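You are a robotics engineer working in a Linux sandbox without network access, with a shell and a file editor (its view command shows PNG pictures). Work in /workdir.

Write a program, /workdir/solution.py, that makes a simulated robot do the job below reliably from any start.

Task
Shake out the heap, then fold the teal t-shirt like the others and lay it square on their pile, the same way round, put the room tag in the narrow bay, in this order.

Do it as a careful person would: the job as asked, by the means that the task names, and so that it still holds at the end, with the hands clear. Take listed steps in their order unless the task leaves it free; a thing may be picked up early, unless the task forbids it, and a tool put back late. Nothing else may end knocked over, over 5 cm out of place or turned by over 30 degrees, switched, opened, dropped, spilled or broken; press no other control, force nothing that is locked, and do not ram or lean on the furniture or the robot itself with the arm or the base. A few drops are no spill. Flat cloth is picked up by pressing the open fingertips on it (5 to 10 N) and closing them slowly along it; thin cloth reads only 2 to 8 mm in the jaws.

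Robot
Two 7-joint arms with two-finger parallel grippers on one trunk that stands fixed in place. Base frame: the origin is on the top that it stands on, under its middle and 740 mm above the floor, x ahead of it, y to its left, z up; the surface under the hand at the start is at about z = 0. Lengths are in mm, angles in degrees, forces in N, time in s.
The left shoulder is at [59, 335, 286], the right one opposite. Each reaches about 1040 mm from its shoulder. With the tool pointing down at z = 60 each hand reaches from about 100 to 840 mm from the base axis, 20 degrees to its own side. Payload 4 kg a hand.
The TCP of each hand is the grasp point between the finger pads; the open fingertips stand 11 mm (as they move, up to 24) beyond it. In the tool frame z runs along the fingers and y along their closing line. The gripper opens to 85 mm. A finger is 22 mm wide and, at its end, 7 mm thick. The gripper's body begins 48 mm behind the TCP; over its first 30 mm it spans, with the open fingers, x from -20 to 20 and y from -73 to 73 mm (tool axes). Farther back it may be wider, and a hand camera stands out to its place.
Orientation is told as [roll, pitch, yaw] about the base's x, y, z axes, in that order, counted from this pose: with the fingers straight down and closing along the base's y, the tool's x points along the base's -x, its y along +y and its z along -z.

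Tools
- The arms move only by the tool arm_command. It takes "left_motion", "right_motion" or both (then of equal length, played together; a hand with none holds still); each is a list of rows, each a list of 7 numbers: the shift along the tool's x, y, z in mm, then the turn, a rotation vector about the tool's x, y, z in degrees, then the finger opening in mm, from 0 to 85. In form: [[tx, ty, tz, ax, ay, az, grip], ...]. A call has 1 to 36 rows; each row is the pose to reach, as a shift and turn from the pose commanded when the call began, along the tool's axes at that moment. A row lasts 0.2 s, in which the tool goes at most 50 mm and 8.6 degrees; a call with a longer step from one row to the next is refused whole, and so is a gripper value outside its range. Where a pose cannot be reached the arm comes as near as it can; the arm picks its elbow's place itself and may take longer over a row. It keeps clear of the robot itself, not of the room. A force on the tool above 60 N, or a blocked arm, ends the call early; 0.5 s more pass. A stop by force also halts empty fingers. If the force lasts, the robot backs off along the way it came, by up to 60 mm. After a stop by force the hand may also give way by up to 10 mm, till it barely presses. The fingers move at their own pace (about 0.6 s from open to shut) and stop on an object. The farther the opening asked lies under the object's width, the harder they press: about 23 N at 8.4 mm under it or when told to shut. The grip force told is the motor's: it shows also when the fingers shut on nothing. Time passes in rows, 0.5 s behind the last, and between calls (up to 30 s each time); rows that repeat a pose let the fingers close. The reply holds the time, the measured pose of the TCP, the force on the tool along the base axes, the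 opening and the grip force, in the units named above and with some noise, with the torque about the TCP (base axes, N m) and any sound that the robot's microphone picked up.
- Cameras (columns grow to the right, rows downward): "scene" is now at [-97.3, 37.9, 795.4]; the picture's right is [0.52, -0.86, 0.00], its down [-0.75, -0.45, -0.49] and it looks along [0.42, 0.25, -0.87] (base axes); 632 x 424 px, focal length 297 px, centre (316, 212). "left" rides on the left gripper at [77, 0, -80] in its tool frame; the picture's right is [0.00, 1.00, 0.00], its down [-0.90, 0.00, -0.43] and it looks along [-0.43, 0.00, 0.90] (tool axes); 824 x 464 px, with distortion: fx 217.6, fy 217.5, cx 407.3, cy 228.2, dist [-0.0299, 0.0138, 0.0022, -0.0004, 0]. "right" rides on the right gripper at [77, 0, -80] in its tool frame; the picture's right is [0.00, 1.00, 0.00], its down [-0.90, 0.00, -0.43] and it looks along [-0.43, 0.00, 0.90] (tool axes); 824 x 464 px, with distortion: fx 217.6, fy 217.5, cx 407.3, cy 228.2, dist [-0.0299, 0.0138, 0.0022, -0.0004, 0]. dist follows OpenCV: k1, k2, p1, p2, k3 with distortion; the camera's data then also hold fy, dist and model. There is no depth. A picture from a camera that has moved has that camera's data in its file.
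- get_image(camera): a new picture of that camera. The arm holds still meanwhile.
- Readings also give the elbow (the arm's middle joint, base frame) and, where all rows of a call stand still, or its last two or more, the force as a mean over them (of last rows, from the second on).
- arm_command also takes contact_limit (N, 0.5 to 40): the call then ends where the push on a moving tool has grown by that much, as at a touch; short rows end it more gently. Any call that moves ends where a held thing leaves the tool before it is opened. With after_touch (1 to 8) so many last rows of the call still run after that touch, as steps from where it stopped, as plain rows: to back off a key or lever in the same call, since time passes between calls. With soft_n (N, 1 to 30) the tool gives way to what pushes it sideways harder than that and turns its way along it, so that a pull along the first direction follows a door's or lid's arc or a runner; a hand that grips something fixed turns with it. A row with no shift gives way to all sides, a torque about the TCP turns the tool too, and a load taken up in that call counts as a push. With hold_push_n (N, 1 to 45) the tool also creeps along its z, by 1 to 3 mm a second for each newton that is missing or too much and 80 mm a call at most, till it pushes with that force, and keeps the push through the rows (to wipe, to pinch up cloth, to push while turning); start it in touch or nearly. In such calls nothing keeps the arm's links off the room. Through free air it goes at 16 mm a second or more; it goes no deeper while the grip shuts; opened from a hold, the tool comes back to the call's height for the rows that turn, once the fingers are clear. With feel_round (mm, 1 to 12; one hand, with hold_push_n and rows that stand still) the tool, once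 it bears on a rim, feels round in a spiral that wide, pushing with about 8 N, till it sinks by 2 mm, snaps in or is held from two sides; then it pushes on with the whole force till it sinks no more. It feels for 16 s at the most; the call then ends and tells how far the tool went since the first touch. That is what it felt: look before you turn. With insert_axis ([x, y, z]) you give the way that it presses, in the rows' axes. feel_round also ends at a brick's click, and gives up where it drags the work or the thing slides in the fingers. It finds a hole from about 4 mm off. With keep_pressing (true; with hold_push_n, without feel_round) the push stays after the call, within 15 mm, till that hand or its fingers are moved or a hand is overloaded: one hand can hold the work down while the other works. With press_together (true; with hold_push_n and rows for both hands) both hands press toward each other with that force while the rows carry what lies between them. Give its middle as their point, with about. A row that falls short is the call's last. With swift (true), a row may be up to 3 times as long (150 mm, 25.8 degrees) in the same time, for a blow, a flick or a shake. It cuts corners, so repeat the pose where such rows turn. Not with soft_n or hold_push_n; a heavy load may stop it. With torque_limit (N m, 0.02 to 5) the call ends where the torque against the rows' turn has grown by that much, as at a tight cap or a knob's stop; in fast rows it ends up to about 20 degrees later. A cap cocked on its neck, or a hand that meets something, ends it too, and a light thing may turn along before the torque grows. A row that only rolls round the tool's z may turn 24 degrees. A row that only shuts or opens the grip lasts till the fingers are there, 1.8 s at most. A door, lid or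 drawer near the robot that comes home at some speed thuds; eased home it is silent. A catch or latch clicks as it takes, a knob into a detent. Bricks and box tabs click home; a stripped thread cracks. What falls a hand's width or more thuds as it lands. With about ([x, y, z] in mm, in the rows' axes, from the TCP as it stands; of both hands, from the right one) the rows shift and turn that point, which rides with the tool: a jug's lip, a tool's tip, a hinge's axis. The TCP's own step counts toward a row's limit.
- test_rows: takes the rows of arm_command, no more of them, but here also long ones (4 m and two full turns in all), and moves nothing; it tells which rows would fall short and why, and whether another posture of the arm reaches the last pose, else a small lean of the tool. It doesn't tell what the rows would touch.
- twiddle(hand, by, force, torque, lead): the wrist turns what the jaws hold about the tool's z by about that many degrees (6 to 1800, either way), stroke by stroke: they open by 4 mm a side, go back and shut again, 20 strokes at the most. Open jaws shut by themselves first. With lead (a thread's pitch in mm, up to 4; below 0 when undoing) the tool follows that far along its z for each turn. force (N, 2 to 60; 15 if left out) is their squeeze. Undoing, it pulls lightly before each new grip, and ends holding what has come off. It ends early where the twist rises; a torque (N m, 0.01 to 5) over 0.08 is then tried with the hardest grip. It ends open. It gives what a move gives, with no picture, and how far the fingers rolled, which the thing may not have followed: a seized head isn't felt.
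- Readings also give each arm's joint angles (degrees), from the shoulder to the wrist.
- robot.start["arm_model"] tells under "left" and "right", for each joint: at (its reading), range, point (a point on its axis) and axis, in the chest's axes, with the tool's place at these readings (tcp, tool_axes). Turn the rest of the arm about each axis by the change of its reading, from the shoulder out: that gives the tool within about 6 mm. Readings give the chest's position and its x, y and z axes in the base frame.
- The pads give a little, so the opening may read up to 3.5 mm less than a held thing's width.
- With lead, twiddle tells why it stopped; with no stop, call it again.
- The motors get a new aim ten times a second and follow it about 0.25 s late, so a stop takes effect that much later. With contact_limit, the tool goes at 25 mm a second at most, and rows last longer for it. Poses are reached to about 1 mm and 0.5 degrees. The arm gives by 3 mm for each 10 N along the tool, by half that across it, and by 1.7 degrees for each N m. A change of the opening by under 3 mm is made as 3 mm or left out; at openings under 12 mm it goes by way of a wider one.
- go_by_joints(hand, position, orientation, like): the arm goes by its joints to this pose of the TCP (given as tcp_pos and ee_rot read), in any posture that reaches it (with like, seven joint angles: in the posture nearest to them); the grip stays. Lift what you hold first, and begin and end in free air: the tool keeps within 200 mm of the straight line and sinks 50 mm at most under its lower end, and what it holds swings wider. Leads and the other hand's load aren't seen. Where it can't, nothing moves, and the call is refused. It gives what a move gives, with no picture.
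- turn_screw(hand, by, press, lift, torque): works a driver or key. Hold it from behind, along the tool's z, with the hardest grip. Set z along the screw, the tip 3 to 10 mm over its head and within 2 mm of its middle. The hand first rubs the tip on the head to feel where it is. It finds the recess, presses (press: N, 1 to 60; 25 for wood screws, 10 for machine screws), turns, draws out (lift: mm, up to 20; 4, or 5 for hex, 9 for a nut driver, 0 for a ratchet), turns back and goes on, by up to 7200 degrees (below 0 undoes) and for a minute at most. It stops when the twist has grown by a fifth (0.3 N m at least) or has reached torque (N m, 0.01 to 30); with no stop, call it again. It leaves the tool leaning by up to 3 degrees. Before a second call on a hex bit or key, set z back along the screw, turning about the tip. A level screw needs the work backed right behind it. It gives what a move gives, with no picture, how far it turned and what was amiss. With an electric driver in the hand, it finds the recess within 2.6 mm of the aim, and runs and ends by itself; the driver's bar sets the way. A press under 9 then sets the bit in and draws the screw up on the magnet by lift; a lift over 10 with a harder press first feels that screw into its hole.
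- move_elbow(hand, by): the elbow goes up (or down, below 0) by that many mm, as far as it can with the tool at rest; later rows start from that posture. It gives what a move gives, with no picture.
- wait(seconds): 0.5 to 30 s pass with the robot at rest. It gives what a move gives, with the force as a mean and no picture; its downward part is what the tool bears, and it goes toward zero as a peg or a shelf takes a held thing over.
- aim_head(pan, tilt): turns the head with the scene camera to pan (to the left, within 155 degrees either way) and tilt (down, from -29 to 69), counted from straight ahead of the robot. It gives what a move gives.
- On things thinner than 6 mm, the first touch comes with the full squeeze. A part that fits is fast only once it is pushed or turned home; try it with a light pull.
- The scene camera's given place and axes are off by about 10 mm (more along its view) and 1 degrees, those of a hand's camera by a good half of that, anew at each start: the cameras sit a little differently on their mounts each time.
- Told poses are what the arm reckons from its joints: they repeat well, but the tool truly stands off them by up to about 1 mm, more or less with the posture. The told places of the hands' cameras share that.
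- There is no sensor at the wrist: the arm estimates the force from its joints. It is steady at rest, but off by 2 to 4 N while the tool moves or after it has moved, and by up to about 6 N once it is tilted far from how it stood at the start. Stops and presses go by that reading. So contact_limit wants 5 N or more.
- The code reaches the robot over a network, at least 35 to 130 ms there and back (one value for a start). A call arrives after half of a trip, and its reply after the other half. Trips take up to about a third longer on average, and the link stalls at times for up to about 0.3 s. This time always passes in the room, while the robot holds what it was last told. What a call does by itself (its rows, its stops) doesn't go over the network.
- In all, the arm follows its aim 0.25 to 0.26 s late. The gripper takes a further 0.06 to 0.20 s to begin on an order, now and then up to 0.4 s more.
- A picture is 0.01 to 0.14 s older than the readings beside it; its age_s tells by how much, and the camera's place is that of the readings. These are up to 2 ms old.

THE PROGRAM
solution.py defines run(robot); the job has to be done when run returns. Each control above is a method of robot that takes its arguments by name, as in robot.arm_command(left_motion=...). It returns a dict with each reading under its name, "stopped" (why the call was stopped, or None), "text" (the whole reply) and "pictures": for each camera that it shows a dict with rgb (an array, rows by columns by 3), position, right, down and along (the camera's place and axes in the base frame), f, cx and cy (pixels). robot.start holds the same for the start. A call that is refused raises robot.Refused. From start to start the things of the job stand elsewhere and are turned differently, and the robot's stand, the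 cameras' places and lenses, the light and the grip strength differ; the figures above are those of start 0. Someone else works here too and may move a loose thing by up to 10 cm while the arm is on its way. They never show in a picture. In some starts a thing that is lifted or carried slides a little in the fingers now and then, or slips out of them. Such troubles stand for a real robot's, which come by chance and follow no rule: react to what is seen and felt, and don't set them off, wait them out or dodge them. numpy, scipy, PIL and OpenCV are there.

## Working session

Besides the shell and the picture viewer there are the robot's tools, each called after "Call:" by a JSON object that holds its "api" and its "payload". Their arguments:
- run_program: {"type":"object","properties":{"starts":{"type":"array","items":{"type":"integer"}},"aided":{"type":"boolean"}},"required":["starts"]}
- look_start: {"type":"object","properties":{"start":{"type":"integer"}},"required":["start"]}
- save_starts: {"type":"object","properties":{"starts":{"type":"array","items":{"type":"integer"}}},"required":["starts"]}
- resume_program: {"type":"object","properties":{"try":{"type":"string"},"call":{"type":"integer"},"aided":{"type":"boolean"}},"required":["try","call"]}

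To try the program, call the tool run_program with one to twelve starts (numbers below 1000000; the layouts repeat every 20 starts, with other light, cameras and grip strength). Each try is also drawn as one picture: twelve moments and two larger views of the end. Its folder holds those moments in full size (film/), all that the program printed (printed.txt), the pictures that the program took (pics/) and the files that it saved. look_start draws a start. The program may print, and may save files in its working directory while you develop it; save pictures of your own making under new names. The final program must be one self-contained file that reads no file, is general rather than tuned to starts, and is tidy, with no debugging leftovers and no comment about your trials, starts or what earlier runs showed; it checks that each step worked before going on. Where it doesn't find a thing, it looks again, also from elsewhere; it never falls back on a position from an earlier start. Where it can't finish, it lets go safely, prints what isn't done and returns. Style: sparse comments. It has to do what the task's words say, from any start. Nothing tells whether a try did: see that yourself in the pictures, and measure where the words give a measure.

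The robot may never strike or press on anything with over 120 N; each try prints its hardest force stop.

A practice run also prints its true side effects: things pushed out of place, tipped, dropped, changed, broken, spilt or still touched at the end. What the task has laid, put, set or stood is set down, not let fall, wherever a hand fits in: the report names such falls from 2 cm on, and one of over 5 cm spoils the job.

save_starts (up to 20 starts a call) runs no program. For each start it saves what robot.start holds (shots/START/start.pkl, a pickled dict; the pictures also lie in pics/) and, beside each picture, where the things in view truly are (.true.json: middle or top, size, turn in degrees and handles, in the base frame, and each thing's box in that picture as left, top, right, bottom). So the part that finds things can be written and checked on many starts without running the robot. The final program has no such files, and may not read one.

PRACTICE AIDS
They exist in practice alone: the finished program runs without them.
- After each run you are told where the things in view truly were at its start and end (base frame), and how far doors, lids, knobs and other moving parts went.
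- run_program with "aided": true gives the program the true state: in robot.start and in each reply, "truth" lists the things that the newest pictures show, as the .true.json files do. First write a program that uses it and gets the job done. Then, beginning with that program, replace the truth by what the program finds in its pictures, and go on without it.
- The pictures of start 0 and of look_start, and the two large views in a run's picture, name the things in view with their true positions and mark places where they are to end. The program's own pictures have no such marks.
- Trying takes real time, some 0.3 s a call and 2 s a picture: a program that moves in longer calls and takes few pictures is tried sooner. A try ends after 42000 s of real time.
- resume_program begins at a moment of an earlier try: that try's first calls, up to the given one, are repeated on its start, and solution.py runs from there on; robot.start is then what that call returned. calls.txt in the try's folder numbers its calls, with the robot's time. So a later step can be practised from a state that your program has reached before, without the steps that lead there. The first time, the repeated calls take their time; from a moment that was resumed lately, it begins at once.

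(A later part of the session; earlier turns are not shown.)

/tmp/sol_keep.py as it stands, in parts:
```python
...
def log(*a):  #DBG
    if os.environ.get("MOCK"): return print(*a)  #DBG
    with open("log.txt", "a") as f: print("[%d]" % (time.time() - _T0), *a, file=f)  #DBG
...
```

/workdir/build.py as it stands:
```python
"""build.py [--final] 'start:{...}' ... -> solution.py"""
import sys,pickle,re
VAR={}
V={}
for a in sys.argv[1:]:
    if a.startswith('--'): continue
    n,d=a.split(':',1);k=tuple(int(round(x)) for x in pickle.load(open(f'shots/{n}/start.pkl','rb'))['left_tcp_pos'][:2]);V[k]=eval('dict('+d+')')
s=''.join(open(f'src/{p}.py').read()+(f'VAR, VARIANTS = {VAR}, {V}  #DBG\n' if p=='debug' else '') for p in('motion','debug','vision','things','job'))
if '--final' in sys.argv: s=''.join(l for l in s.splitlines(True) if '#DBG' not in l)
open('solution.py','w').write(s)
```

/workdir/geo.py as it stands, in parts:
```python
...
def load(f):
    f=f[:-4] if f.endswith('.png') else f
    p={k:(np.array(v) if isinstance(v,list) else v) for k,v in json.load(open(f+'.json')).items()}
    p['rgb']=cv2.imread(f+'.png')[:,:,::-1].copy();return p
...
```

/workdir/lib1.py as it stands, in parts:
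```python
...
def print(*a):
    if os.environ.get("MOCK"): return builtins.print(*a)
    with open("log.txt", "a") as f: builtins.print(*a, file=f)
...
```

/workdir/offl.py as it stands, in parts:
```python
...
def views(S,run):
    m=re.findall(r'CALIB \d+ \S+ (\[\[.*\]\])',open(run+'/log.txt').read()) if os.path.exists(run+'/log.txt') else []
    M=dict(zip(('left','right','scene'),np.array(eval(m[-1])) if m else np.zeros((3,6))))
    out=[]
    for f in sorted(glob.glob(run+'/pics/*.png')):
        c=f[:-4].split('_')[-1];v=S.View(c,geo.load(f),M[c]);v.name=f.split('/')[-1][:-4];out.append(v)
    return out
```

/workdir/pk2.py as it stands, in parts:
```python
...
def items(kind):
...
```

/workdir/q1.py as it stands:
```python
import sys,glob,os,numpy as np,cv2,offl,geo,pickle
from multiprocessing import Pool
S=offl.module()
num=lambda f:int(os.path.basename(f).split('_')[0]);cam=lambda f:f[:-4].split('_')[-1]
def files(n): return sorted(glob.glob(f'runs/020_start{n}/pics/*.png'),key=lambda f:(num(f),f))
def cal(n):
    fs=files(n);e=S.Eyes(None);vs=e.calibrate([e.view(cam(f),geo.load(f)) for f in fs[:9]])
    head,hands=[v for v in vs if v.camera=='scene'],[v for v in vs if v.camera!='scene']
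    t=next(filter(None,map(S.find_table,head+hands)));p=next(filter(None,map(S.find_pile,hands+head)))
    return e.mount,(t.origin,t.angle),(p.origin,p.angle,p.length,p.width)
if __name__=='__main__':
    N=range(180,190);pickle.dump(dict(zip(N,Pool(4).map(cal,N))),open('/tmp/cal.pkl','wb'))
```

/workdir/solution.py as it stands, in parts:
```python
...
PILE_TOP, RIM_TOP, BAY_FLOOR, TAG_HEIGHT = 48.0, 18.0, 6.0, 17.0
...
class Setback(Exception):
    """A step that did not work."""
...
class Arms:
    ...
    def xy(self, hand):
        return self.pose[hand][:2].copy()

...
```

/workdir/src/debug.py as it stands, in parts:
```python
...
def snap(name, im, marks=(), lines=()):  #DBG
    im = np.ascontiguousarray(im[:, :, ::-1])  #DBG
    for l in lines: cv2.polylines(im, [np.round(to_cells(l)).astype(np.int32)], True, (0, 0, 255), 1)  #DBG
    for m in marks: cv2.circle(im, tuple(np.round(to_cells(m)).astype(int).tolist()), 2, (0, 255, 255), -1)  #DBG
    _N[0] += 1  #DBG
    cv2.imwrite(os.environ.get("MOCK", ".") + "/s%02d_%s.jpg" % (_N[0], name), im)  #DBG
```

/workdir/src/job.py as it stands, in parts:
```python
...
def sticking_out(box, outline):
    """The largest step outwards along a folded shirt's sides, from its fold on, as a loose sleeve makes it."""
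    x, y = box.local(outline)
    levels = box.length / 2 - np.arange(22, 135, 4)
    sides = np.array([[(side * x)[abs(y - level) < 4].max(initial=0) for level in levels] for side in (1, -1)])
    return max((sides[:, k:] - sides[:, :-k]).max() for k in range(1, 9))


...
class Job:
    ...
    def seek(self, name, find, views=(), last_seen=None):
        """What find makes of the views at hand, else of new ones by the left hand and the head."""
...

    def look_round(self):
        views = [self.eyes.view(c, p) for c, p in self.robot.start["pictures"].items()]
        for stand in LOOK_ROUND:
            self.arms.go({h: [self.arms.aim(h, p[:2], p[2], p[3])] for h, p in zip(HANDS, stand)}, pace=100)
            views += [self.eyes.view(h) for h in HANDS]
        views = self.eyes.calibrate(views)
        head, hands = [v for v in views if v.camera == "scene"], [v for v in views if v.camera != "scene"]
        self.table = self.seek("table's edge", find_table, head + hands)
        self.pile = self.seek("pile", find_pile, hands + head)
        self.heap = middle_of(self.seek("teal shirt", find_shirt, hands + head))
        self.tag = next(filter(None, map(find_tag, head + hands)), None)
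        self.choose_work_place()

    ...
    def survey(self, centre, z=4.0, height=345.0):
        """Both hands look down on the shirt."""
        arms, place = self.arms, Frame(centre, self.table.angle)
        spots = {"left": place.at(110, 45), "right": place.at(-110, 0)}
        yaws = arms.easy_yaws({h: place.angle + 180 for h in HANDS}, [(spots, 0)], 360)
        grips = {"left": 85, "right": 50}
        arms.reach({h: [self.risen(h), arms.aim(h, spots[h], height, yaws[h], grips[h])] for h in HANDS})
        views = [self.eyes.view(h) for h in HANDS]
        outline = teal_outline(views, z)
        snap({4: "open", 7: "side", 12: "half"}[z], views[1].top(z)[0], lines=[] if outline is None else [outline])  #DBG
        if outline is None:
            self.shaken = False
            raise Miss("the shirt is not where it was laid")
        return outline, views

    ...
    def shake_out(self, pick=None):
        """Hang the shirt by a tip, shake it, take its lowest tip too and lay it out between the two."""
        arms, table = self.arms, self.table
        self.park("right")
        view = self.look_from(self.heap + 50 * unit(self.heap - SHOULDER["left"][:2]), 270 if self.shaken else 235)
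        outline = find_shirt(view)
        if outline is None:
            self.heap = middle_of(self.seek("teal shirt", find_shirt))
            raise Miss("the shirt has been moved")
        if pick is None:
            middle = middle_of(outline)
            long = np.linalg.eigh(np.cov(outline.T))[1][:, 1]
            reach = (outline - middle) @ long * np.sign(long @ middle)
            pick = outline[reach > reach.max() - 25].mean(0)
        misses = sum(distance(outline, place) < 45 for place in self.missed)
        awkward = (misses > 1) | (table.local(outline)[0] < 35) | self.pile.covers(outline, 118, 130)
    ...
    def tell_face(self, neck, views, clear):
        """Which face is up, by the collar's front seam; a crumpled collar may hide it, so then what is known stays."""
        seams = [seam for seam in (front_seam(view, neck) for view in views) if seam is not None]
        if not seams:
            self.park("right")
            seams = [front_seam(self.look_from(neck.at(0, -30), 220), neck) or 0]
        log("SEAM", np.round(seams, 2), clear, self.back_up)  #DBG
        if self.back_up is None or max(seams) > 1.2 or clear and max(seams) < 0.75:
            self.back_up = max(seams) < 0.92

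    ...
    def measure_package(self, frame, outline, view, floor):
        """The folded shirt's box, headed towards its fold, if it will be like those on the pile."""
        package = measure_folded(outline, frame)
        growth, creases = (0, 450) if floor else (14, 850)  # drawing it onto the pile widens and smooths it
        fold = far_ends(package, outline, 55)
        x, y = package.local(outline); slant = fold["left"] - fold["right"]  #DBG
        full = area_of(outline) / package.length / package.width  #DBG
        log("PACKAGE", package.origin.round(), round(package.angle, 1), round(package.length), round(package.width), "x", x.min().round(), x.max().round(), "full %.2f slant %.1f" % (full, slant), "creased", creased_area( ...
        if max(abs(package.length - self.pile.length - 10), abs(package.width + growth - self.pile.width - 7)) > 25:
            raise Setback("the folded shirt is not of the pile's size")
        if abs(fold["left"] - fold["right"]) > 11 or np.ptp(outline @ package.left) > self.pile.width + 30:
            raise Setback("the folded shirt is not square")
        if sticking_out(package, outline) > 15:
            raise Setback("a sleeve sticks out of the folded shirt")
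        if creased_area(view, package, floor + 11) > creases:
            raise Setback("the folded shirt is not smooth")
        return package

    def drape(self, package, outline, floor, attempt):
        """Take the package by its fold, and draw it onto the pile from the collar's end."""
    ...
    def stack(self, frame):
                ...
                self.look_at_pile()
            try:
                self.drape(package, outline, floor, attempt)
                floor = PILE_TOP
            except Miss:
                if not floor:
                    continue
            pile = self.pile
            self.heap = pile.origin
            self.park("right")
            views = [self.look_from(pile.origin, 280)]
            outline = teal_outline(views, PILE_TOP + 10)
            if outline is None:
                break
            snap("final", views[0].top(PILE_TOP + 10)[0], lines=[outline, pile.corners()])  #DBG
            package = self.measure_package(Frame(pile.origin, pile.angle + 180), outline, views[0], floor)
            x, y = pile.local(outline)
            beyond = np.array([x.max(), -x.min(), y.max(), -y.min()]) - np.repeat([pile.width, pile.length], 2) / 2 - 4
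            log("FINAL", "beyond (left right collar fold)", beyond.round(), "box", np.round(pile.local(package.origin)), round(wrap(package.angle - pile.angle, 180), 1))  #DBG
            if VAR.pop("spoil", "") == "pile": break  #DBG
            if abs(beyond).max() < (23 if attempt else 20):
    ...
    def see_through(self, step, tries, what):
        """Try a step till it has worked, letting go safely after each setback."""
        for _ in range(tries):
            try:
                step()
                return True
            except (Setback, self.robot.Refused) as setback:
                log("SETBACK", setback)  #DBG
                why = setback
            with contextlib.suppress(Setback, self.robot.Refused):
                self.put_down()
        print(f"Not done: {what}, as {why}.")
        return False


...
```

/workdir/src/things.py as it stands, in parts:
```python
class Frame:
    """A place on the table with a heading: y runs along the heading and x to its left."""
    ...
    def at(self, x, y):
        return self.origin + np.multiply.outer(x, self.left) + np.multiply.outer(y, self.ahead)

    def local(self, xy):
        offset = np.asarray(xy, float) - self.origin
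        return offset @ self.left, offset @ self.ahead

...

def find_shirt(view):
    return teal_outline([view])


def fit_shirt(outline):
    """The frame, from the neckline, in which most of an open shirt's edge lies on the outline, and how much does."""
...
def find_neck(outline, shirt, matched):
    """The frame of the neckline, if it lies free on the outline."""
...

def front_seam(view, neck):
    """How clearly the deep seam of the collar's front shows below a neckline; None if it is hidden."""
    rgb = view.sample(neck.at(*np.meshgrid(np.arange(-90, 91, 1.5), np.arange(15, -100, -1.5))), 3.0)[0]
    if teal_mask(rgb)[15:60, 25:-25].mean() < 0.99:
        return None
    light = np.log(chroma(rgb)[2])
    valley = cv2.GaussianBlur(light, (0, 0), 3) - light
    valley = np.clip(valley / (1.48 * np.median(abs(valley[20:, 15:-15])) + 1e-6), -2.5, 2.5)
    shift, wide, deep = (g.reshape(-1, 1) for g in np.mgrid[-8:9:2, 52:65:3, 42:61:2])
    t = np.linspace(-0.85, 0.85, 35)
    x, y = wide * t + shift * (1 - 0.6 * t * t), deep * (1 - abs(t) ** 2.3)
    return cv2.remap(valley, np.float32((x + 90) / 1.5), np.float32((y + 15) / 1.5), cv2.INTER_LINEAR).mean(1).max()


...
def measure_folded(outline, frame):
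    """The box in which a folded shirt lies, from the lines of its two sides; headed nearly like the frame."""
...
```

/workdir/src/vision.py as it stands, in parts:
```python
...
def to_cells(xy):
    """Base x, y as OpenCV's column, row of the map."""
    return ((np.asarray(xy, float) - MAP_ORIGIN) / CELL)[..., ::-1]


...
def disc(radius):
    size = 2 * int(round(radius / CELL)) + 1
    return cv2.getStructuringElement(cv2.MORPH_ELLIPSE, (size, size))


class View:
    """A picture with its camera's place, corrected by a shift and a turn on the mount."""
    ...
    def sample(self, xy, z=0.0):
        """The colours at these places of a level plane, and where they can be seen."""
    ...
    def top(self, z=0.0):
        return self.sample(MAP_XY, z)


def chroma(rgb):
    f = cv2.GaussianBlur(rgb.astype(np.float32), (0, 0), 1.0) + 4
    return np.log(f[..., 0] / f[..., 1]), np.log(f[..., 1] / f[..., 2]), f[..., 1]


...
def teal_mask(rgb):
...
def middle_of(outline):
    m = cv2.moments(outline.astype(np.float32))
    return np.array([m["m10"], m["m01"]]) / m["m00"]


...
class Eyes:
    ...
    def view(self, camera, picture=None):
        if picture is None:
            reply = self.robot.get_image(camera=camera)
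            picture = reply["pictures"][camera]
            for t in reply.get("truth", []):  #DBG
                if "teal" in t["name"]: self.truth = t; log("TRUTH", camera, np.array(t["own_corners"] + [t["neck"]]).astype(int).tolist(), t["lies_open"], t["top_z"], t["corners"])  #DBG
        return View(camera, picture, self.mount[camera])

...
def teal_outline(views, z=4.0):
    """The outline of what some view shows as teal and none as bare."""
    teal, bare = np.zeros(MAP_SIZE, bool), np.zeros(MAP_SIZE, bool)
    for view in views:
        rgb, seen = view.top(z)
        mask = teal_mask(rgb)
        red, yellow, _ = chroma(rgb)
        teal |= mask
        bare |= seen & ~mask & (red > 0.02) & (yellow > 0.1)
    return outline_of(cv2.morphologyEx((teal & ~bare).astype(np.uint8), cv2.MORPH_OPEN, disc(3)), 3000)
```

View /workdir/view/b.png

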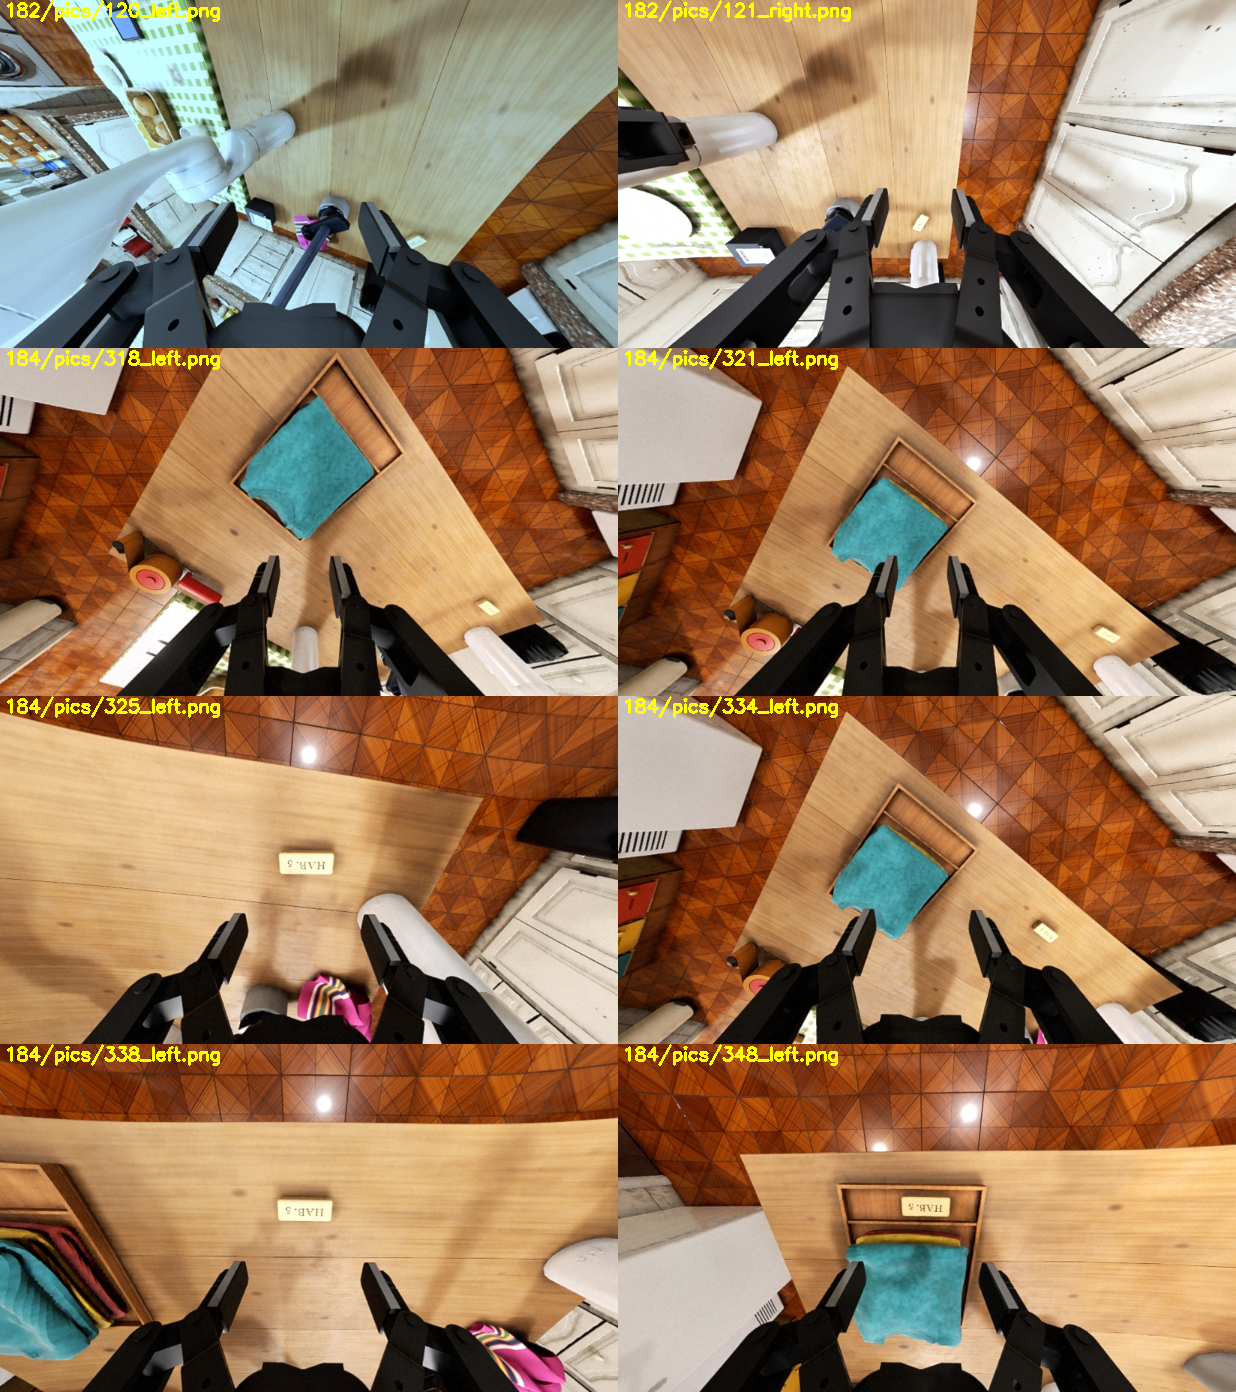

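```bash
cd /workdir && cat > q2.py <<'E'
from q1 import *
C=pickle.load(open('/tmp/cal.pkl','rb'))
def pairs(n):
    fs=files(n)
    return [(fs[i-1],f) for i,f in enumerate(fs) if cam(f)=='right' and cam(fs[i-1])=='left' and num(fs[i-1])==num(f)-1 and num(f)>12]
def one(a):
    n,p=a;vs=[S.View(cam(f),geo.load(f),C[n][0][cam(f)]) for f in p];o=S.teal_outline(vs)
    if o is None: return n,num(p[0]),None
    area=cv2.contourArea(o.astype(np.float32));sh,m=S.fit_shirt(o);nk=S.find_neck(o,sh,m)
    seams=[S.front_seam(v,nk) for v in vs] if nk else None
    crops=[np.ascontiguousarray(v.sample(nk.at(*np.meshgrid(np.arange(90,-91,-1.),np.arange(25,-100,-1.))),3)[0][...,::-1]) for v in vs] if nk else None
    tl=[]
    for v in vs:
        rgb,seen=v.top(4);f=rgb.astype(np.float32);t=((f[...,1]+f[...,2])/2-f[...,0])/(f.sum(-1)+20)
        k=np.zeros(S.MAP_SIZE,np.uint8);cv2.fillPoly(k,[S.to_cells(o).astype(np.int32)],1);k=(k>0)&S.teal_mask(rgb)
        tl.append(round(float(np.median(t[k])),2) if k.sum()>500 else None)
    return n,num(p[0]),dict(o=o,area=area,m=m,angle=sh.angle,clear=nk is not sh,seams=seams,crops=crops,tl=tl)
if __name__=='__main__':
    R=Pool(4).map(one,[(n,p) for n in C for p in pairs(n)]);pickle.dump(R,open('/tmp/sv.pkl','wb'))
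    for n,k,r in R:
        if r: print('R',n,k,'area %d m %d ang %d'%(r['area']/1000,r['m'],r['angle']),r['tl'],'' if not r['seams'] else ('clear' if r['clear'] else 'close',[s and round(float(s),2) for s in r['seams']]))
    ims=[]
    for n,k,r in R:
        if n==189 and r and r['crops']:
            im=np.vstack(r['crops']);cv2.putText(im,str(k),(4,16),0,0.6,(0,255,255),2);ims.append(im)
    while len(ims)%7: ims.append(ims[0]*0)
    cv2.imwrite('view/b.png',np.vstack([np.hstack(ims[i:i+7]) for i in range(0,len(ims),7)]))
E
python q2.py | grep '^R' | cut -c3-
```

```text
180 38 area 95 m 858 ang 42 [0.21, 0.16] 
180 50 area 146 m 1560 ang 224 [0.21, 0.16] ('clear', [1.74, None])
180 63 area 136 m 1176 ang 46 [0.21, 0.16] ('clear', [None, 0.23])
180 74 area 102 m 744 ang 44 [0.22, 0.16] ('clear', [None, -0.09])
180 85 area 73 m 510 ang 136 [0.21, 0.17] 
180 95 area 40 m 390 ang 316 [0.2, 0.15] 
181 35 area 96 m 750 ang 186 [0.23, 0.23] ('clear', [1.69, 1.56])
181 51 area 134 m 1236 ang 42 [0.23, 0.23] ('close', [None, 0.19])
181 64 area 136 m 1074 ang 224 [0.23, 0.23] ('close', [1.6, 1.59])
181 77 area 130 m 906 ang 46 [0.23, 0.23] ('close', [None, None])
181 92 area 144 m 1404 ang 222 [0.23, 0.23] ('clear', [1.75, 1.67])
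181 104 area 133 m 1044 ang 46 [0.23, 0.23] ('clear', [None, 0.38])
181 117 area 138 m 1050 ang 222 [0.23, 0.23] ('close', [1.63, 1.67])
181 128 area 132 m 1002 ang 40 [0.23, 0.23] 
181 140 area 95 m 684 ang 36 [0.23, 0.23] 
181 149 area 66 m 498 ang 136 [0.23, 0.23] 
181 159 area 36 m 408 ang 228 [0.23, 0.23] 
181 204 area 58 m 468 ang 12 [0.23, 0.24] 
181 213 area 58 m 438 ang 10 [0.24, 0.24] 
181 235 area 69 m 432 ang 8 [0.23, 0.23] 
181 247 area 68 m 408 ang 8 [0.23, 0.23] 
181 271 area 76 m 630 ang 256 [0.23, 0.23] ('clear', [0.45, 0.45])
181 281 area 87 m 582 ang 138 [0.24, 0.23] 
181 293 area 93 m 762 ang 222 [0.24, 0.23] 
181 314 area 88 m 576 ang 254 [0.23, 0.23] ('clear', [1.61, 1.38])
181 321 area 88 m 582 ang 254 [0.23, 0.23] ('clear', [1.6, 1.34])
181 331 area 118 m 720 ang 52 [0.23, 0.23] 
181 341 area 143 m 1356 ang 228 [0.23, 0.23] ('clear', [1.76, 1.78])
181 351 area 137 m 1278 ang 44 [0.23, 0.23] ('clear', [None, 0.3])
181 360 area 103 m 858 ang 42 [0.23, 0.23] ('clear', [-0.01, 0.22])
181 368 area 71 m 516 ang 314 [0.23, 0.23] 
181 376 area 36 m 402 ang 224 [0.23, 0.23] 
182 37 area 101 m 828 ang 40 [0.27, 0.22] 
182 49 area 147 m 1332 ang 228 [0.27, 0.22] ('clear', [1.75, 1.6])
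182 65 area 136 m 1188 ang 44 [0.27, 0.22] ('clear', [0.23, 0.34])
182 76 area 105 m 750 ang 42 [0.27, 0.23] ('clear', [0.26, 0.19])
182 85 area 74 m 522 ang 314 [0.27, 0.22] 
182 96 area 39 m 408 ang 226 [0.27, 0.22] 
182 120 area 4 m 210 ang 242 [0.1, None] 
183 36 area 99 m 864 ang 186 [0.24, 0.24] ('clear', [1.7, 1.51])
183 50 area 133 m 1218 ang 44 [0.23, 0.23] ('clear', [0.4, 0.42])
183 63 area 142 m 1308 ang 224 [0.23, 0.23] ('clear', [1.78, 1.67])
183 76 area 136 m 1224 ang 42 [0.23, 0.23] ('clear', [0.43, 0.48])
183 85 area 100 m 726 ang 40 [0.24, 0.23] ('clear', [0.34, 0.26])
183 95 area 69 m 480 ang 314 [0.23, 0.23] 
183 105 area 35 m 396 ang 124 [0.22, 0.23] 
184 35 area 100 m 930 ang 42 [0.21, 0.22] 
184 48 area 127 m 840 ang 224 [0.21, 0.22] 
184 61 area 107 m 810 ang 210 [0.21, 0.22] ('close', [None, 0.39])
184 73 area 107 m 606 ang 190 [0.21, 0.22] 
184 100 area 94 m 636 ang 174 [0.22, 0.23] ('clear', [0.39, 0.32])
184 111 area 136 m 1038 ang 46 [0.21, 0.22] ('close', [1.18, 1.08])
184 124 area 113 m 666 ang 300 [0.21, 0.22] ('close', [0.51, 0.24])
184 138 area 92 m 474 ang 272 [0.2, 0.22] 
184 161 area 58 m 390 ang 302 [0.21, 0.22] 
184 184 area 54 m 522 ang 182 [0.21, 0.23] 
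184 207 area 67 m 570 ang 240 [0.22, 0.23] ('clear', [0.26, 0.15])
184 218 area 126 m 870 ang 46 [0.21, 0.22] 
184 230 area 132 m 1002 ang 228 [0.21, 0.22] ('close', [0.28, 0.31])
184 242 area 112 m 804 ang 314 [0.21, 0.22] 
184 254 area 137 m 1272 ang 222 [0.21, 0.22] ('clear', [1.58, 1.6])
184 265 area 131 m 1116 ang 44 [0.21, 0.22] ('clear', [0.32, 0.37])
184 275 area 135 m 1140 ang 48 [0.21, 0.22] ('clear', [0.39, 0.5])
184 284 area 101 m 702 ang 44 [0.21, 0.22] ('clear', [0.37, 0.26])
184 292 area 72 m 498 ang 318 [0.21, 0.22] 
184 301 area 35 m 390 ang 322 [0.2, 0.22] 
185 37 area 101 m 834 ang 40 [0.18, 0.2] 
185 49 area 144 m 1470 ang 226 [0.18, 0.2] ('clear', [1.75, 1.72])
185 62 area 134 m 1170 ang 46 [0.19, 0.2] ('clear', [None, 0.5])
185 73 area 97 m 714 ang 44 [0.19, 0.2] 
185 82 area 66 m 504 ang 316 [0.18, 0.21] 
185 93 area 34 m 372 ang 134 [0.18, 0.19] 
186 35 area 97 m 798 ang 186 [0.2, 0.2] ('clear', [0.71, 0.51])
186 52 area 129 m 930 ang 42 [0.19, 0.2] ('clear', [0.4, 0.37])
186 65 area 137 m 1164 ang 226 [0.19, 0.2] ('clear', [1.67, 1.56])
186 78 area 137 m 1308 ang 44 [0.19, 0.2] ('clear', [0.41, 0.41])
186 87 area 101 m 786 ang 42 [0.19, 0.2] ('clear', [0.19, 0.27])
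186 97 area 71 m 528 ang 312 [0.19, 0.2] 
186 108 area 35 m 396 ang 314 [0.18, 0.2] 
187 36 area 104 m 990 ang 38 [0.23, 0.23] 
187 49 area 141 m 1410 ang 222 [0.23, 0.23] ('clear', [1.67, 1.86])
187 62 area 142 m 1458 ang 42 [0.23, 0.23] ('clear', [0.4, 0.47])
187 72 area 105 m 840 ang 42 [0.23, 0.23] ('clear', [0.46, 0.33])
187 82 area 71 m 498 ang 310 [0.23, 0.23] 
187 93 area 35 m 384 ang 308 [0.22, 0.23] 
188 35 area 100 m 966 ang 40 [0.23, 0.23] 
188 47 area 142 m 1458 ang 224 [0.22, 0.22] ('clear', [1.77, 1.7])
188 61 area 138 m 1272 ang 44 [0.22, 0.22] ('clear', [0.52, 0.49])
188 70 area 102 m 798 ang 46 [0.23, 0.22] ('clear', [0.06, 0.15])
188 80 area 70 m 516 ang 312 [0.22, 0.23] 
188 91 area 34 m 384 ang 310 [0.22, 0.22] 
189 36 area 98 m 864 ang 42 [0.19, 0.18] 
189 48 area 136 m 1272 ang 226 [0.19, 0.18] ('close', [1.68, 1.5])
189 63 area 126 m 960 ang 46 [0.19, 0.18] 
189 76 area 135 m 1074 ang 224 [0.19, 0.18] ('clear', [1.81, 1.67])
189 90 area 132 m 1032 ang 42 [0.19, 0.18] ('clear', [0.41, 0.44])
189 102 area 141 m 1074 ang 224 [0.19, 0.19] ('close', [1.58, 1.22])
189 114 area 121 m 750 ang 46 [0.19, 0.18] 
189 126 area 127 m 894 ang 226 [0.2, 0.19] ('clear', [0.58, 0.74])
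189 139 area 122 m 600 ang 306 [0.19, 0.19] 
189 152 area 128 m 786 ang 222 [0.19, 0.18] ('clear', [0.11, 0.03])
189 165 area 132 m 1176 ang 300 [0.19, 0.18] ('clear', [0.38, 0.3])
189 188 area 74 m 534 ang 340 [0.2, 0.19] 
189 198 area 121 m 954 ang 222 [0.19, 0.18] ('clear', [1.06, 1.07])
189 211 area 127 m 918 ang 40 [0.19, 0.18] 
189 222 area 138 m 1194 ang 226 [0.19, 0.18] ('close', [0.45, 0.38])
189 233 area 136 m 1140 ang 46 [0.19, 0.18] 
189 242 area 139 m 1098 ang 228 [0.19, 0.18] ('close', [0.47, 0.42])
189 254 area 136 m 1182 ang 48 [0.19, 0.18] ('close', [0.18, 0.42])
189 264 area 99 m 762 ang 40 [0.19, 0.18] 
189 272 area 68 m 492 ang 138 [0.19, 0.18] 
189 281 area 37 m 384 ang 226 [0.19, 0.18] 
```

View /workdir/view/b.png

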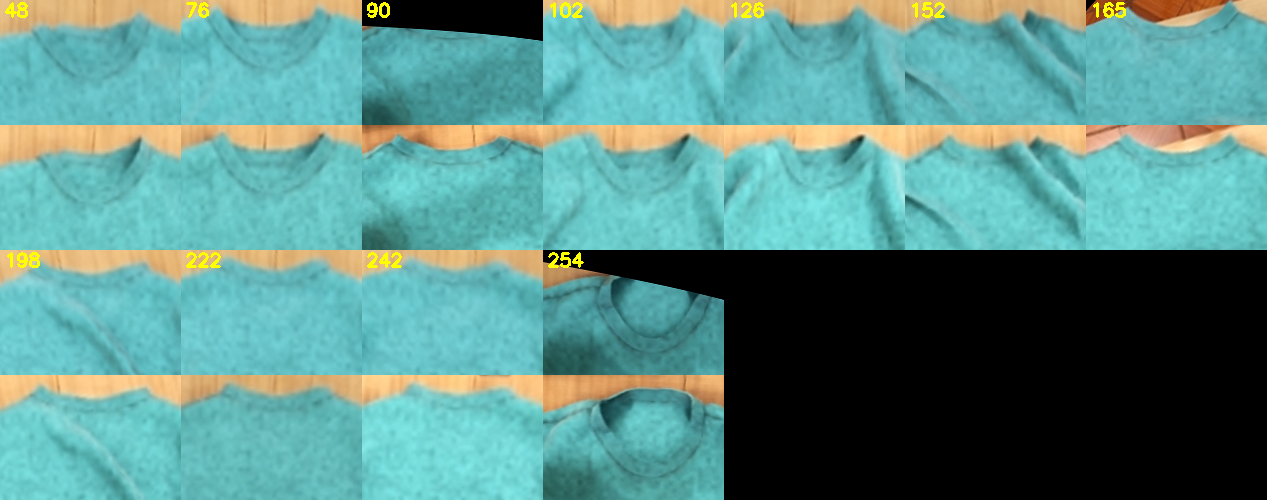

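```bash
cd /workdir && cat > q3.py <<'E'
from q1 import *
from q2 import pairs,C
R=pickle.load(open('/tmp/sv.pkl','rb'))
def valley_of(view,neck,z):
    rgb=view.sample(neck.at(*np.meshgrid(np.arange(-90,91,1.5),np.arange(15,-100,-1.5))),z)[0]
    light=np.log(S.chroma(rgb)[2]);v=cv2.GaussianBlur(light,(0,0),3)-light
    return np.clip(v/(1.48*np.median(abs(v[20:,15:-15]))+1e-6),-2.5,2.5),rgb,S.teal_mask(rgb)[15:60,25:-25].mean()
def score(valley,sh,centres=(0,),wide=(43,65,3),deep=(40,81,2)):
    c,shift,w,d=(g.reshape(-1,1) for g in np.meshgrid(centres,np.arange(-sh,sh+1,2),np.arange(*wide),np.arange(*deep)))
    t=np.linspace(-0.85,0.85,36)
    x,y=c+w*t+shift*(1-0.6*t*t),d*(1-abs(t)**2.3)
    v=cv2.remap(valley,np.float32((x+90)/1.5),np.float32((y+15)/1.5),cv2.INTER_LINEAR)
    return v.mean(1).max(),v.reshape(-1,2,18).mean(2).min(1).max()
def one(a):
    n,k,r=a;p=[q for q in pairs(n) if num(q[0])==k][0];vs=[S.View(cam(f),geo.load(f),C[n][0][cam(f)]) for f in p]
    if r['area']<45000:
        o=S.teal_outline(vs,12);b=S.measure_folded(o,S.Frame(S.middle_of(o),C[n][1][1]));nk=S.Frame(b.at(0,13-b.length/2),b.angle+180)
        return 'table',n,k,[valley_of(v,nk,14) for v in vs]
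    nk=S.find_neck(r['o'],*S.fit_shirt(r['o']))
    return 'open',n,k,[valley_of(v,nk,3) for v in vs]
FIN={180:114,181:393,182:116,183:127,184:318,185:113,186:129,187:115,188:113,189:299,'181':177}
def pile(a):
    n,k=a;n=int(n);v=S.View('left',geo.load(f'runs/020_start{n}/pics/{k:03d}_left.png'),C[n][0]['left']);o=S.teal_outline([v],58)
    b=S.measure_folded(o,S.Frame(C[n][2][0],C[n][2][1]+180));nk=S.Frame(b.at(0,13-b.length/2),b.angle+180)
    return 'pile',n,k,[valley_of(v,nk,59)]
if __name__=='__main__':
    P=Pool(4);V=P.map(one,[x for x in R if x[2] and (x[2]['seams'] or 20000<x[2]['area']<45000)])+P.map(pile,FIN.items())
    pickle.dump(V,open('/tmp/val.pkl','wb'))
E
python q3.py >/dev/null; python - <<'E'
from q3 import *
V=pickle.load(open('/tmp/val.pkl','rb'));rows=[]
for kind,n,k,vs in V:
    ok=[v for v in vs if v[2]>0.99] if kind=='open' else vs
    if not ok: continue
    old=max(score(v[0],8,(0,),(52,65,3),(42,61,2))[0] for v in ok)
    new=[score(v[0],8,(0,) if kind=='open' else (-16,-8,0,8,16)) for v in ok]
    rows.append((kind,n,k,old,max(s[0] for s in new),max(s[1] for s in new),ok[-1][1],[round(float(s[1]),2) for s in new]))
rows.sort(key=lambda r:(r[0],r[5]));ims=[]
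for r in rows:
    if r[0]!='open': print(r[:3],np.round(r[3:6],2),r[7])
    im=cv2.resize(np.ascontiguousarray(r[6][...,::-1]),(150,96));cv2.putText(im,'%s%d:%d'%(r[0][0],r[1],r[2]),(2,10),0,0.38,(0,0,0),1);cv2.putText(im,'%.2f %.2f %.2f'%r[3:6],(2,92),0,0.42,(0,255,255),1);ims.append(im)
while len(ims)%10: ims.append(ims[0]*0)
cv2.imwrite('view/b.png',np.vstack([np.hstack(ims[i:i+10]) for i in range(0,len(ims),10)]))
E
```

```text
('pile', 181, 177) [0.26 0.4  0.38] [0.38]
('pile', 189, 299) [0.47 0.67 0.61] [0.61]
('pile', 181, 393) [0.81 1.3  1.17] [1.17]
('pile', 180, 114) [1.23 1.48 1.2 ] [1.2]
('pile', 187, 115) [1.2  1.34 1.23] [1.23]
('pile', 188, 113) [1.53 1.53 1.38] [1.38]
('pile', 184, 318) [1.5  1.51 1.42] [1.42]
('pile', 186, 129) [0.57 1.62 1.45] [1.45]
('pile', 185, 113) [1.18 1.67 1.49] [1.49]
('pile', 182, 116) [1.18 1.64 1.51] [1.51]
('pile', 183, 127) [1.8  1.8  1.75] [1.75]
('table', 185, 93) [0.46 0.53 0.35] [0.35, 0.34]
('table', 183, 105) [0.49 0.86 0.66] [0.66, 0.47]
('table', 181, 376) [0.21 0.77 0.71] [0.48, 0.71]
('table', 189, 281) [0.36 0.92 0.71] [0.55, 0.71]
('table', 187, 93) [0.57 0.9  0.84] [0.65, 0.84]
('table', 181, 159) [1.02 1.11 0.9 ] [0.84, 0.9]
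('table', 180, 95) [1.04 1.04 0.99] [0.84, 0.99]
('table', 188, 91) [1.12 1.26 1.04] [1.04, 0.97]
('table', 186, 108) [1.11 1.56 1.14] [0.33, 1.14]
('table', 182, 96) [1.11 1.41 1.23] [1.23, 1.18]
('table', 184, 301) [1.29 1.31 1.29] [0.97, 1.29]
```

View /workdir/view/b.png

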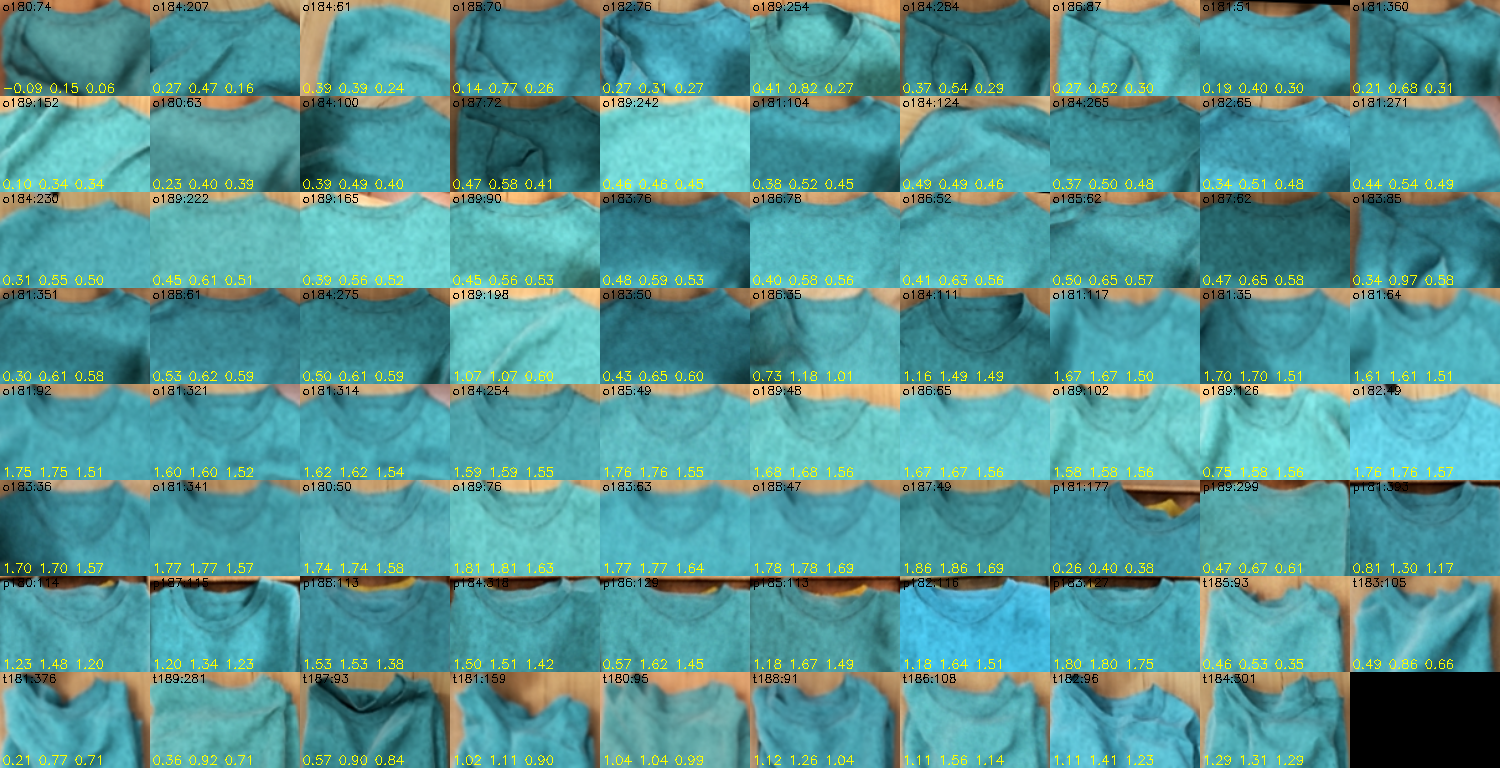

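```bash
cd /workdir && python - <<'E'
def edit(p,*prs):
    s=open(p).read()
    for a,b in prs:
        assert s.count(a)==1,(s.count(a),a)
        s=s.replace(a,b)
    open(p,'w').write(s)
edit('src/things.py',
('''def find_shirt(view):
    return teal_outline([view])


''',''),
('''def front_seam(view, neck):
    """How clearly the deep seam of the collar's front shows below a neckline; None if it is hidden."""
    rgb = view.sample(neck.at(*np.meshgrid(np.arange(-90, 91, 1.5), np.arange(15, -100, -1.5))), 3.0)[0]
    if teal_mask(rgb)[15:60, 25:-25].mean() < 0.99:
        return None
''','''def front_seam(view, neck, z=3.0, teal=0.99):
    """How clearly both halves of the collar's deep front seam show below a neckline; None if it is hidden."""
    rgb = view.sample(neck.at(*np.meshgrid(np.arange(-90, 91, 1.5), np.arange(15, -100, -1.5))), z)[0]
    if teal_mask(rgb)[15:60, 25:-25].mean() < teal:
        return None
'''),
('np.mgrid[-8:9:2, 52:65:3, 42:61:2]','np.mgrid[-8:9:2, 43:65:3, 40:81:2]'),
('np.linspace(-0.85, 0.85, 35)','np.linspace(-0.85, 0.85, 36)'),
('''    return cv2.remap(valley, np.float32((x + 90) / 1.5), np.float32((y + 15) / 1.5), cv2.INTER_LINEAR).mean(1).max()
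''','''    seams = cv2.remap(valley, np.float32((x + 90) / 1.5), np.float32((y + 15) / 1.5), cv2.INTER_LINEAR)
    return seams.reshape(-1, 2, 18).mean(2).min(1).max()


def collar_on_top(view, package, z):
    """How clearly the collar's front shows in the middle of a folded shirt's near end."""
    necks = [Frame(package.at(x, 13 - package.length / 2), package.angle + 180) for x in range(-16, 17, 8)]
    return max(front_seam(view, neck, z, 0.8) or 0 for neck in necks)
'''))
edit('src/vision.py',('cv2.MORPH_OPEN, disc(3)), 3000)','cv2.MORPH_OPEN, disc(3)), 6000)'))
edit('src/job.py',
('''    def look_round(self):
''','''    def find_shirt(self, *views, z=4.0):
        """The teal outline, if it lies on the table; in a bluish picture the room beyond can look teal too."""
        outline = teal_outline(views, z)
        return outline if outline is not None and min(self.table.local(middle_of(outline))) > 25 else None

    def look_round(self):
'''),
('self.seek("teal shirt", find_shirt, hands + head)','self.seek("teal shirt", self.find_shirt, hands + head)'),
('''        outline = teal_outline(views, z)
        snap(''','''        outline = self.find_shirt(*views, z=z)
        snap('''),
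('''        outline = find_shirt(view)
        if outline is None:
            self.heap = middle_of(self.seek("teal shirt", find_shirt))''','''        outline = self.find_shirt(view)
        if outline is None:
            self.heap = middle_of(self.seek("teal shirt", self.find_shirt))'''),
('''            outline = find_shirt(view)
            if outline is not None:''','''            outline = self.find_shirt(view)
            if outline is not None:'''),
('''        if self.back_up is None or max(seams) > 1.2 or clear and max(seams) < 0.75:
            self.back_up = max(seams) < 0.92''','''        if self.back_up is None or max(seams) > 1.0 or clear and max(seams) < 0.7:
            self.back_up = max(seams) < 0.82'''),
('''        growth, creases = (0, 450) if floor else (14, 850)  # drawing it onto the pile widens and smooths it
''','''        growth, loose, creases = (0, 11, 450) if floor else (14, 15, 850)  # draping it widens and smooths it
'''),
('sticking_out(package, outline) > 15','sticking_out(package, outline) > loose'),
('''            raise Setback("the folded shirt is not smooth")
''','''            raise Setback("the folded shirt is not smooth")
        if floor and collar_on_top(view, package, floor + 11) < 0.82:
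            raise Setback("the collar does not show in the middle on top")
'''),
('''            self.heap = pile.origin
''','''            self.heap, self.shaken = pile.origin, False
'''),
('''            outline = teal_outline(views, PILE_TOP + 10)
''','''            outline = self.find_shirt(*views, z=PILE_TOP + 10)
'''),
('''            except (Setback, self.robot.Refused) as setback:
''','''            except (Setback, self.robot.Refused, ValueError) as setback:
'''))
E
python build.py --final && cat > q4.py <<'E'
import importlib.util,glob,re,numpy as np,cv2,pickle,geo
from q1 import files,num,cam
from q3 import FIN,C
from multiprocessing import Pool
sp=importlib.util.spec_from_file_location('sol','solution.py');m=importlib.util.module_from_spec(sp);sp.loader.exec_module(m)
class Flat:
    def __init__(s,f): s.im=np.ascontiguousarray(cv2.imread(f)[...,::-1])
    def top(s,z): return s.im,np.ones(m.MAP_SIZE,bool)
    def sample(s,xy,z):
        c=m.to_cells(xy).astype(np.float32);return cv2.remap(s.im,c[...,0],c[...,1],cv2.INTER_CUBIC),np.ones(xy.shape[:-1],bool)
def old(f):
    v=Flat(f);o=m.teal_outline([v]);log=open(f.rsplit('/',1)[0]+'/log.txt').read()
    a=float(re.findall(r'PILE \[.*?\] (\S+)',log)[-1]);b=m.measure_folded(o,m.Frame(m.middle_of(o),a+180))
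    return f[5:],m.collar_on_top(v,b,59),v.sample(b.at(*np.meshgrid(np.arange(-125,125,1.7),np.arange(-135,135,1.7))),59)[0]
def new(a):
    n,k=a;n=int(n);v=m.View('left',geo.load(f'runs/020_start{n}/pics/{k:03d}_left.png'),C[n][0]['left'])
    j=m.Job.__new__(m.Job);j.table=m.Frame(*C[n][1]);j.pile=p=m.Frame(*C[n][2]);o=j.find_shirt(v,z=58);fr=m.Frame(p.origin,p.angle+180);b=m.measure_folded(o,fr)
    try: j.measure_package(fr,o,v,48);r='ok'
    except m.Setback as e: r=str(e)
    return n,k,round(float(m.collar_on_top(v,b,59)),2),round(m.sticking_out(b,o),1),r
if __name__=='__main__':
    P=Pool(4)
    for r in P.map(new,FIN.items()): print(r)
    R=sorted(P.map(old,sorted(glob.glob('runs/01[2-8]_start*/s*_final.jpg'))),key=lambda r:r[1]);print(len(R),np.round([r[1] for r in R],2))
    ims=[]
    for f,s,im in R[:20]:
        im=np.ascontiguousarray(im[...,::-1]);cv2.putText(im,f.replace('start','')[:11]+' %.2f'%s,(2,150),0,0.42,(0,255,255),1);ims.append(im)
    cv2.imwrite('view/b.png',np.vstack([np.hstack(ims[:10]),np.hstack(ims[10:])]))
E
python q4.py; awk 'length>120' solution.py
```

```text
(180, 114, 1.2, np.float64(12.7), 'a sleeve sticks out of the folded shirt')
(181, 393, 1.17, np.float64(5.3), 'ok')
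(182, 116, 1.51, np.float64(4.7), 'the folded shirt is not square')
(183, 127, 1.75, np.float64(5.2), 'ok')
(184, 318, 1.46, np.float64(5.9), 'ok')
(185, 113, 1.49, np.float64(4.7), 'ok')
(186, 129, 1.43, np.float64(4.2), 'ok')
(187, 115, 1.24, np.float64(3.6), 'ok')
(188, 113, 1.38, np.float64(8.0), 'ok')
(189, 299, 0.62, np.float64(7.7), 'the collar does not show in the middle on top')
(181, 177, 0.38, np.float64(9.9), 'the folded shirt is not square')
53 [0.33 0.36 0.37 0.37 0.38 0.39 0.4  0.4  0.4  0.4  0.41 0.42 0.42 0.43
 0.43 0.43 0.44 0.46 0.46 0.47 0.47 0.47 0.47 0.47 0.48 0.48 0.48 0.48
 0.51 0.53 0.54 0.54 0.54 0.56 0.57 0.58 0.6  0.62 0.63 0.64 0.82 0.92
 0.92 0.95 1.04 1.07 1.09 1.11 1.14 1.25 1.31 1.36 1.47]
```

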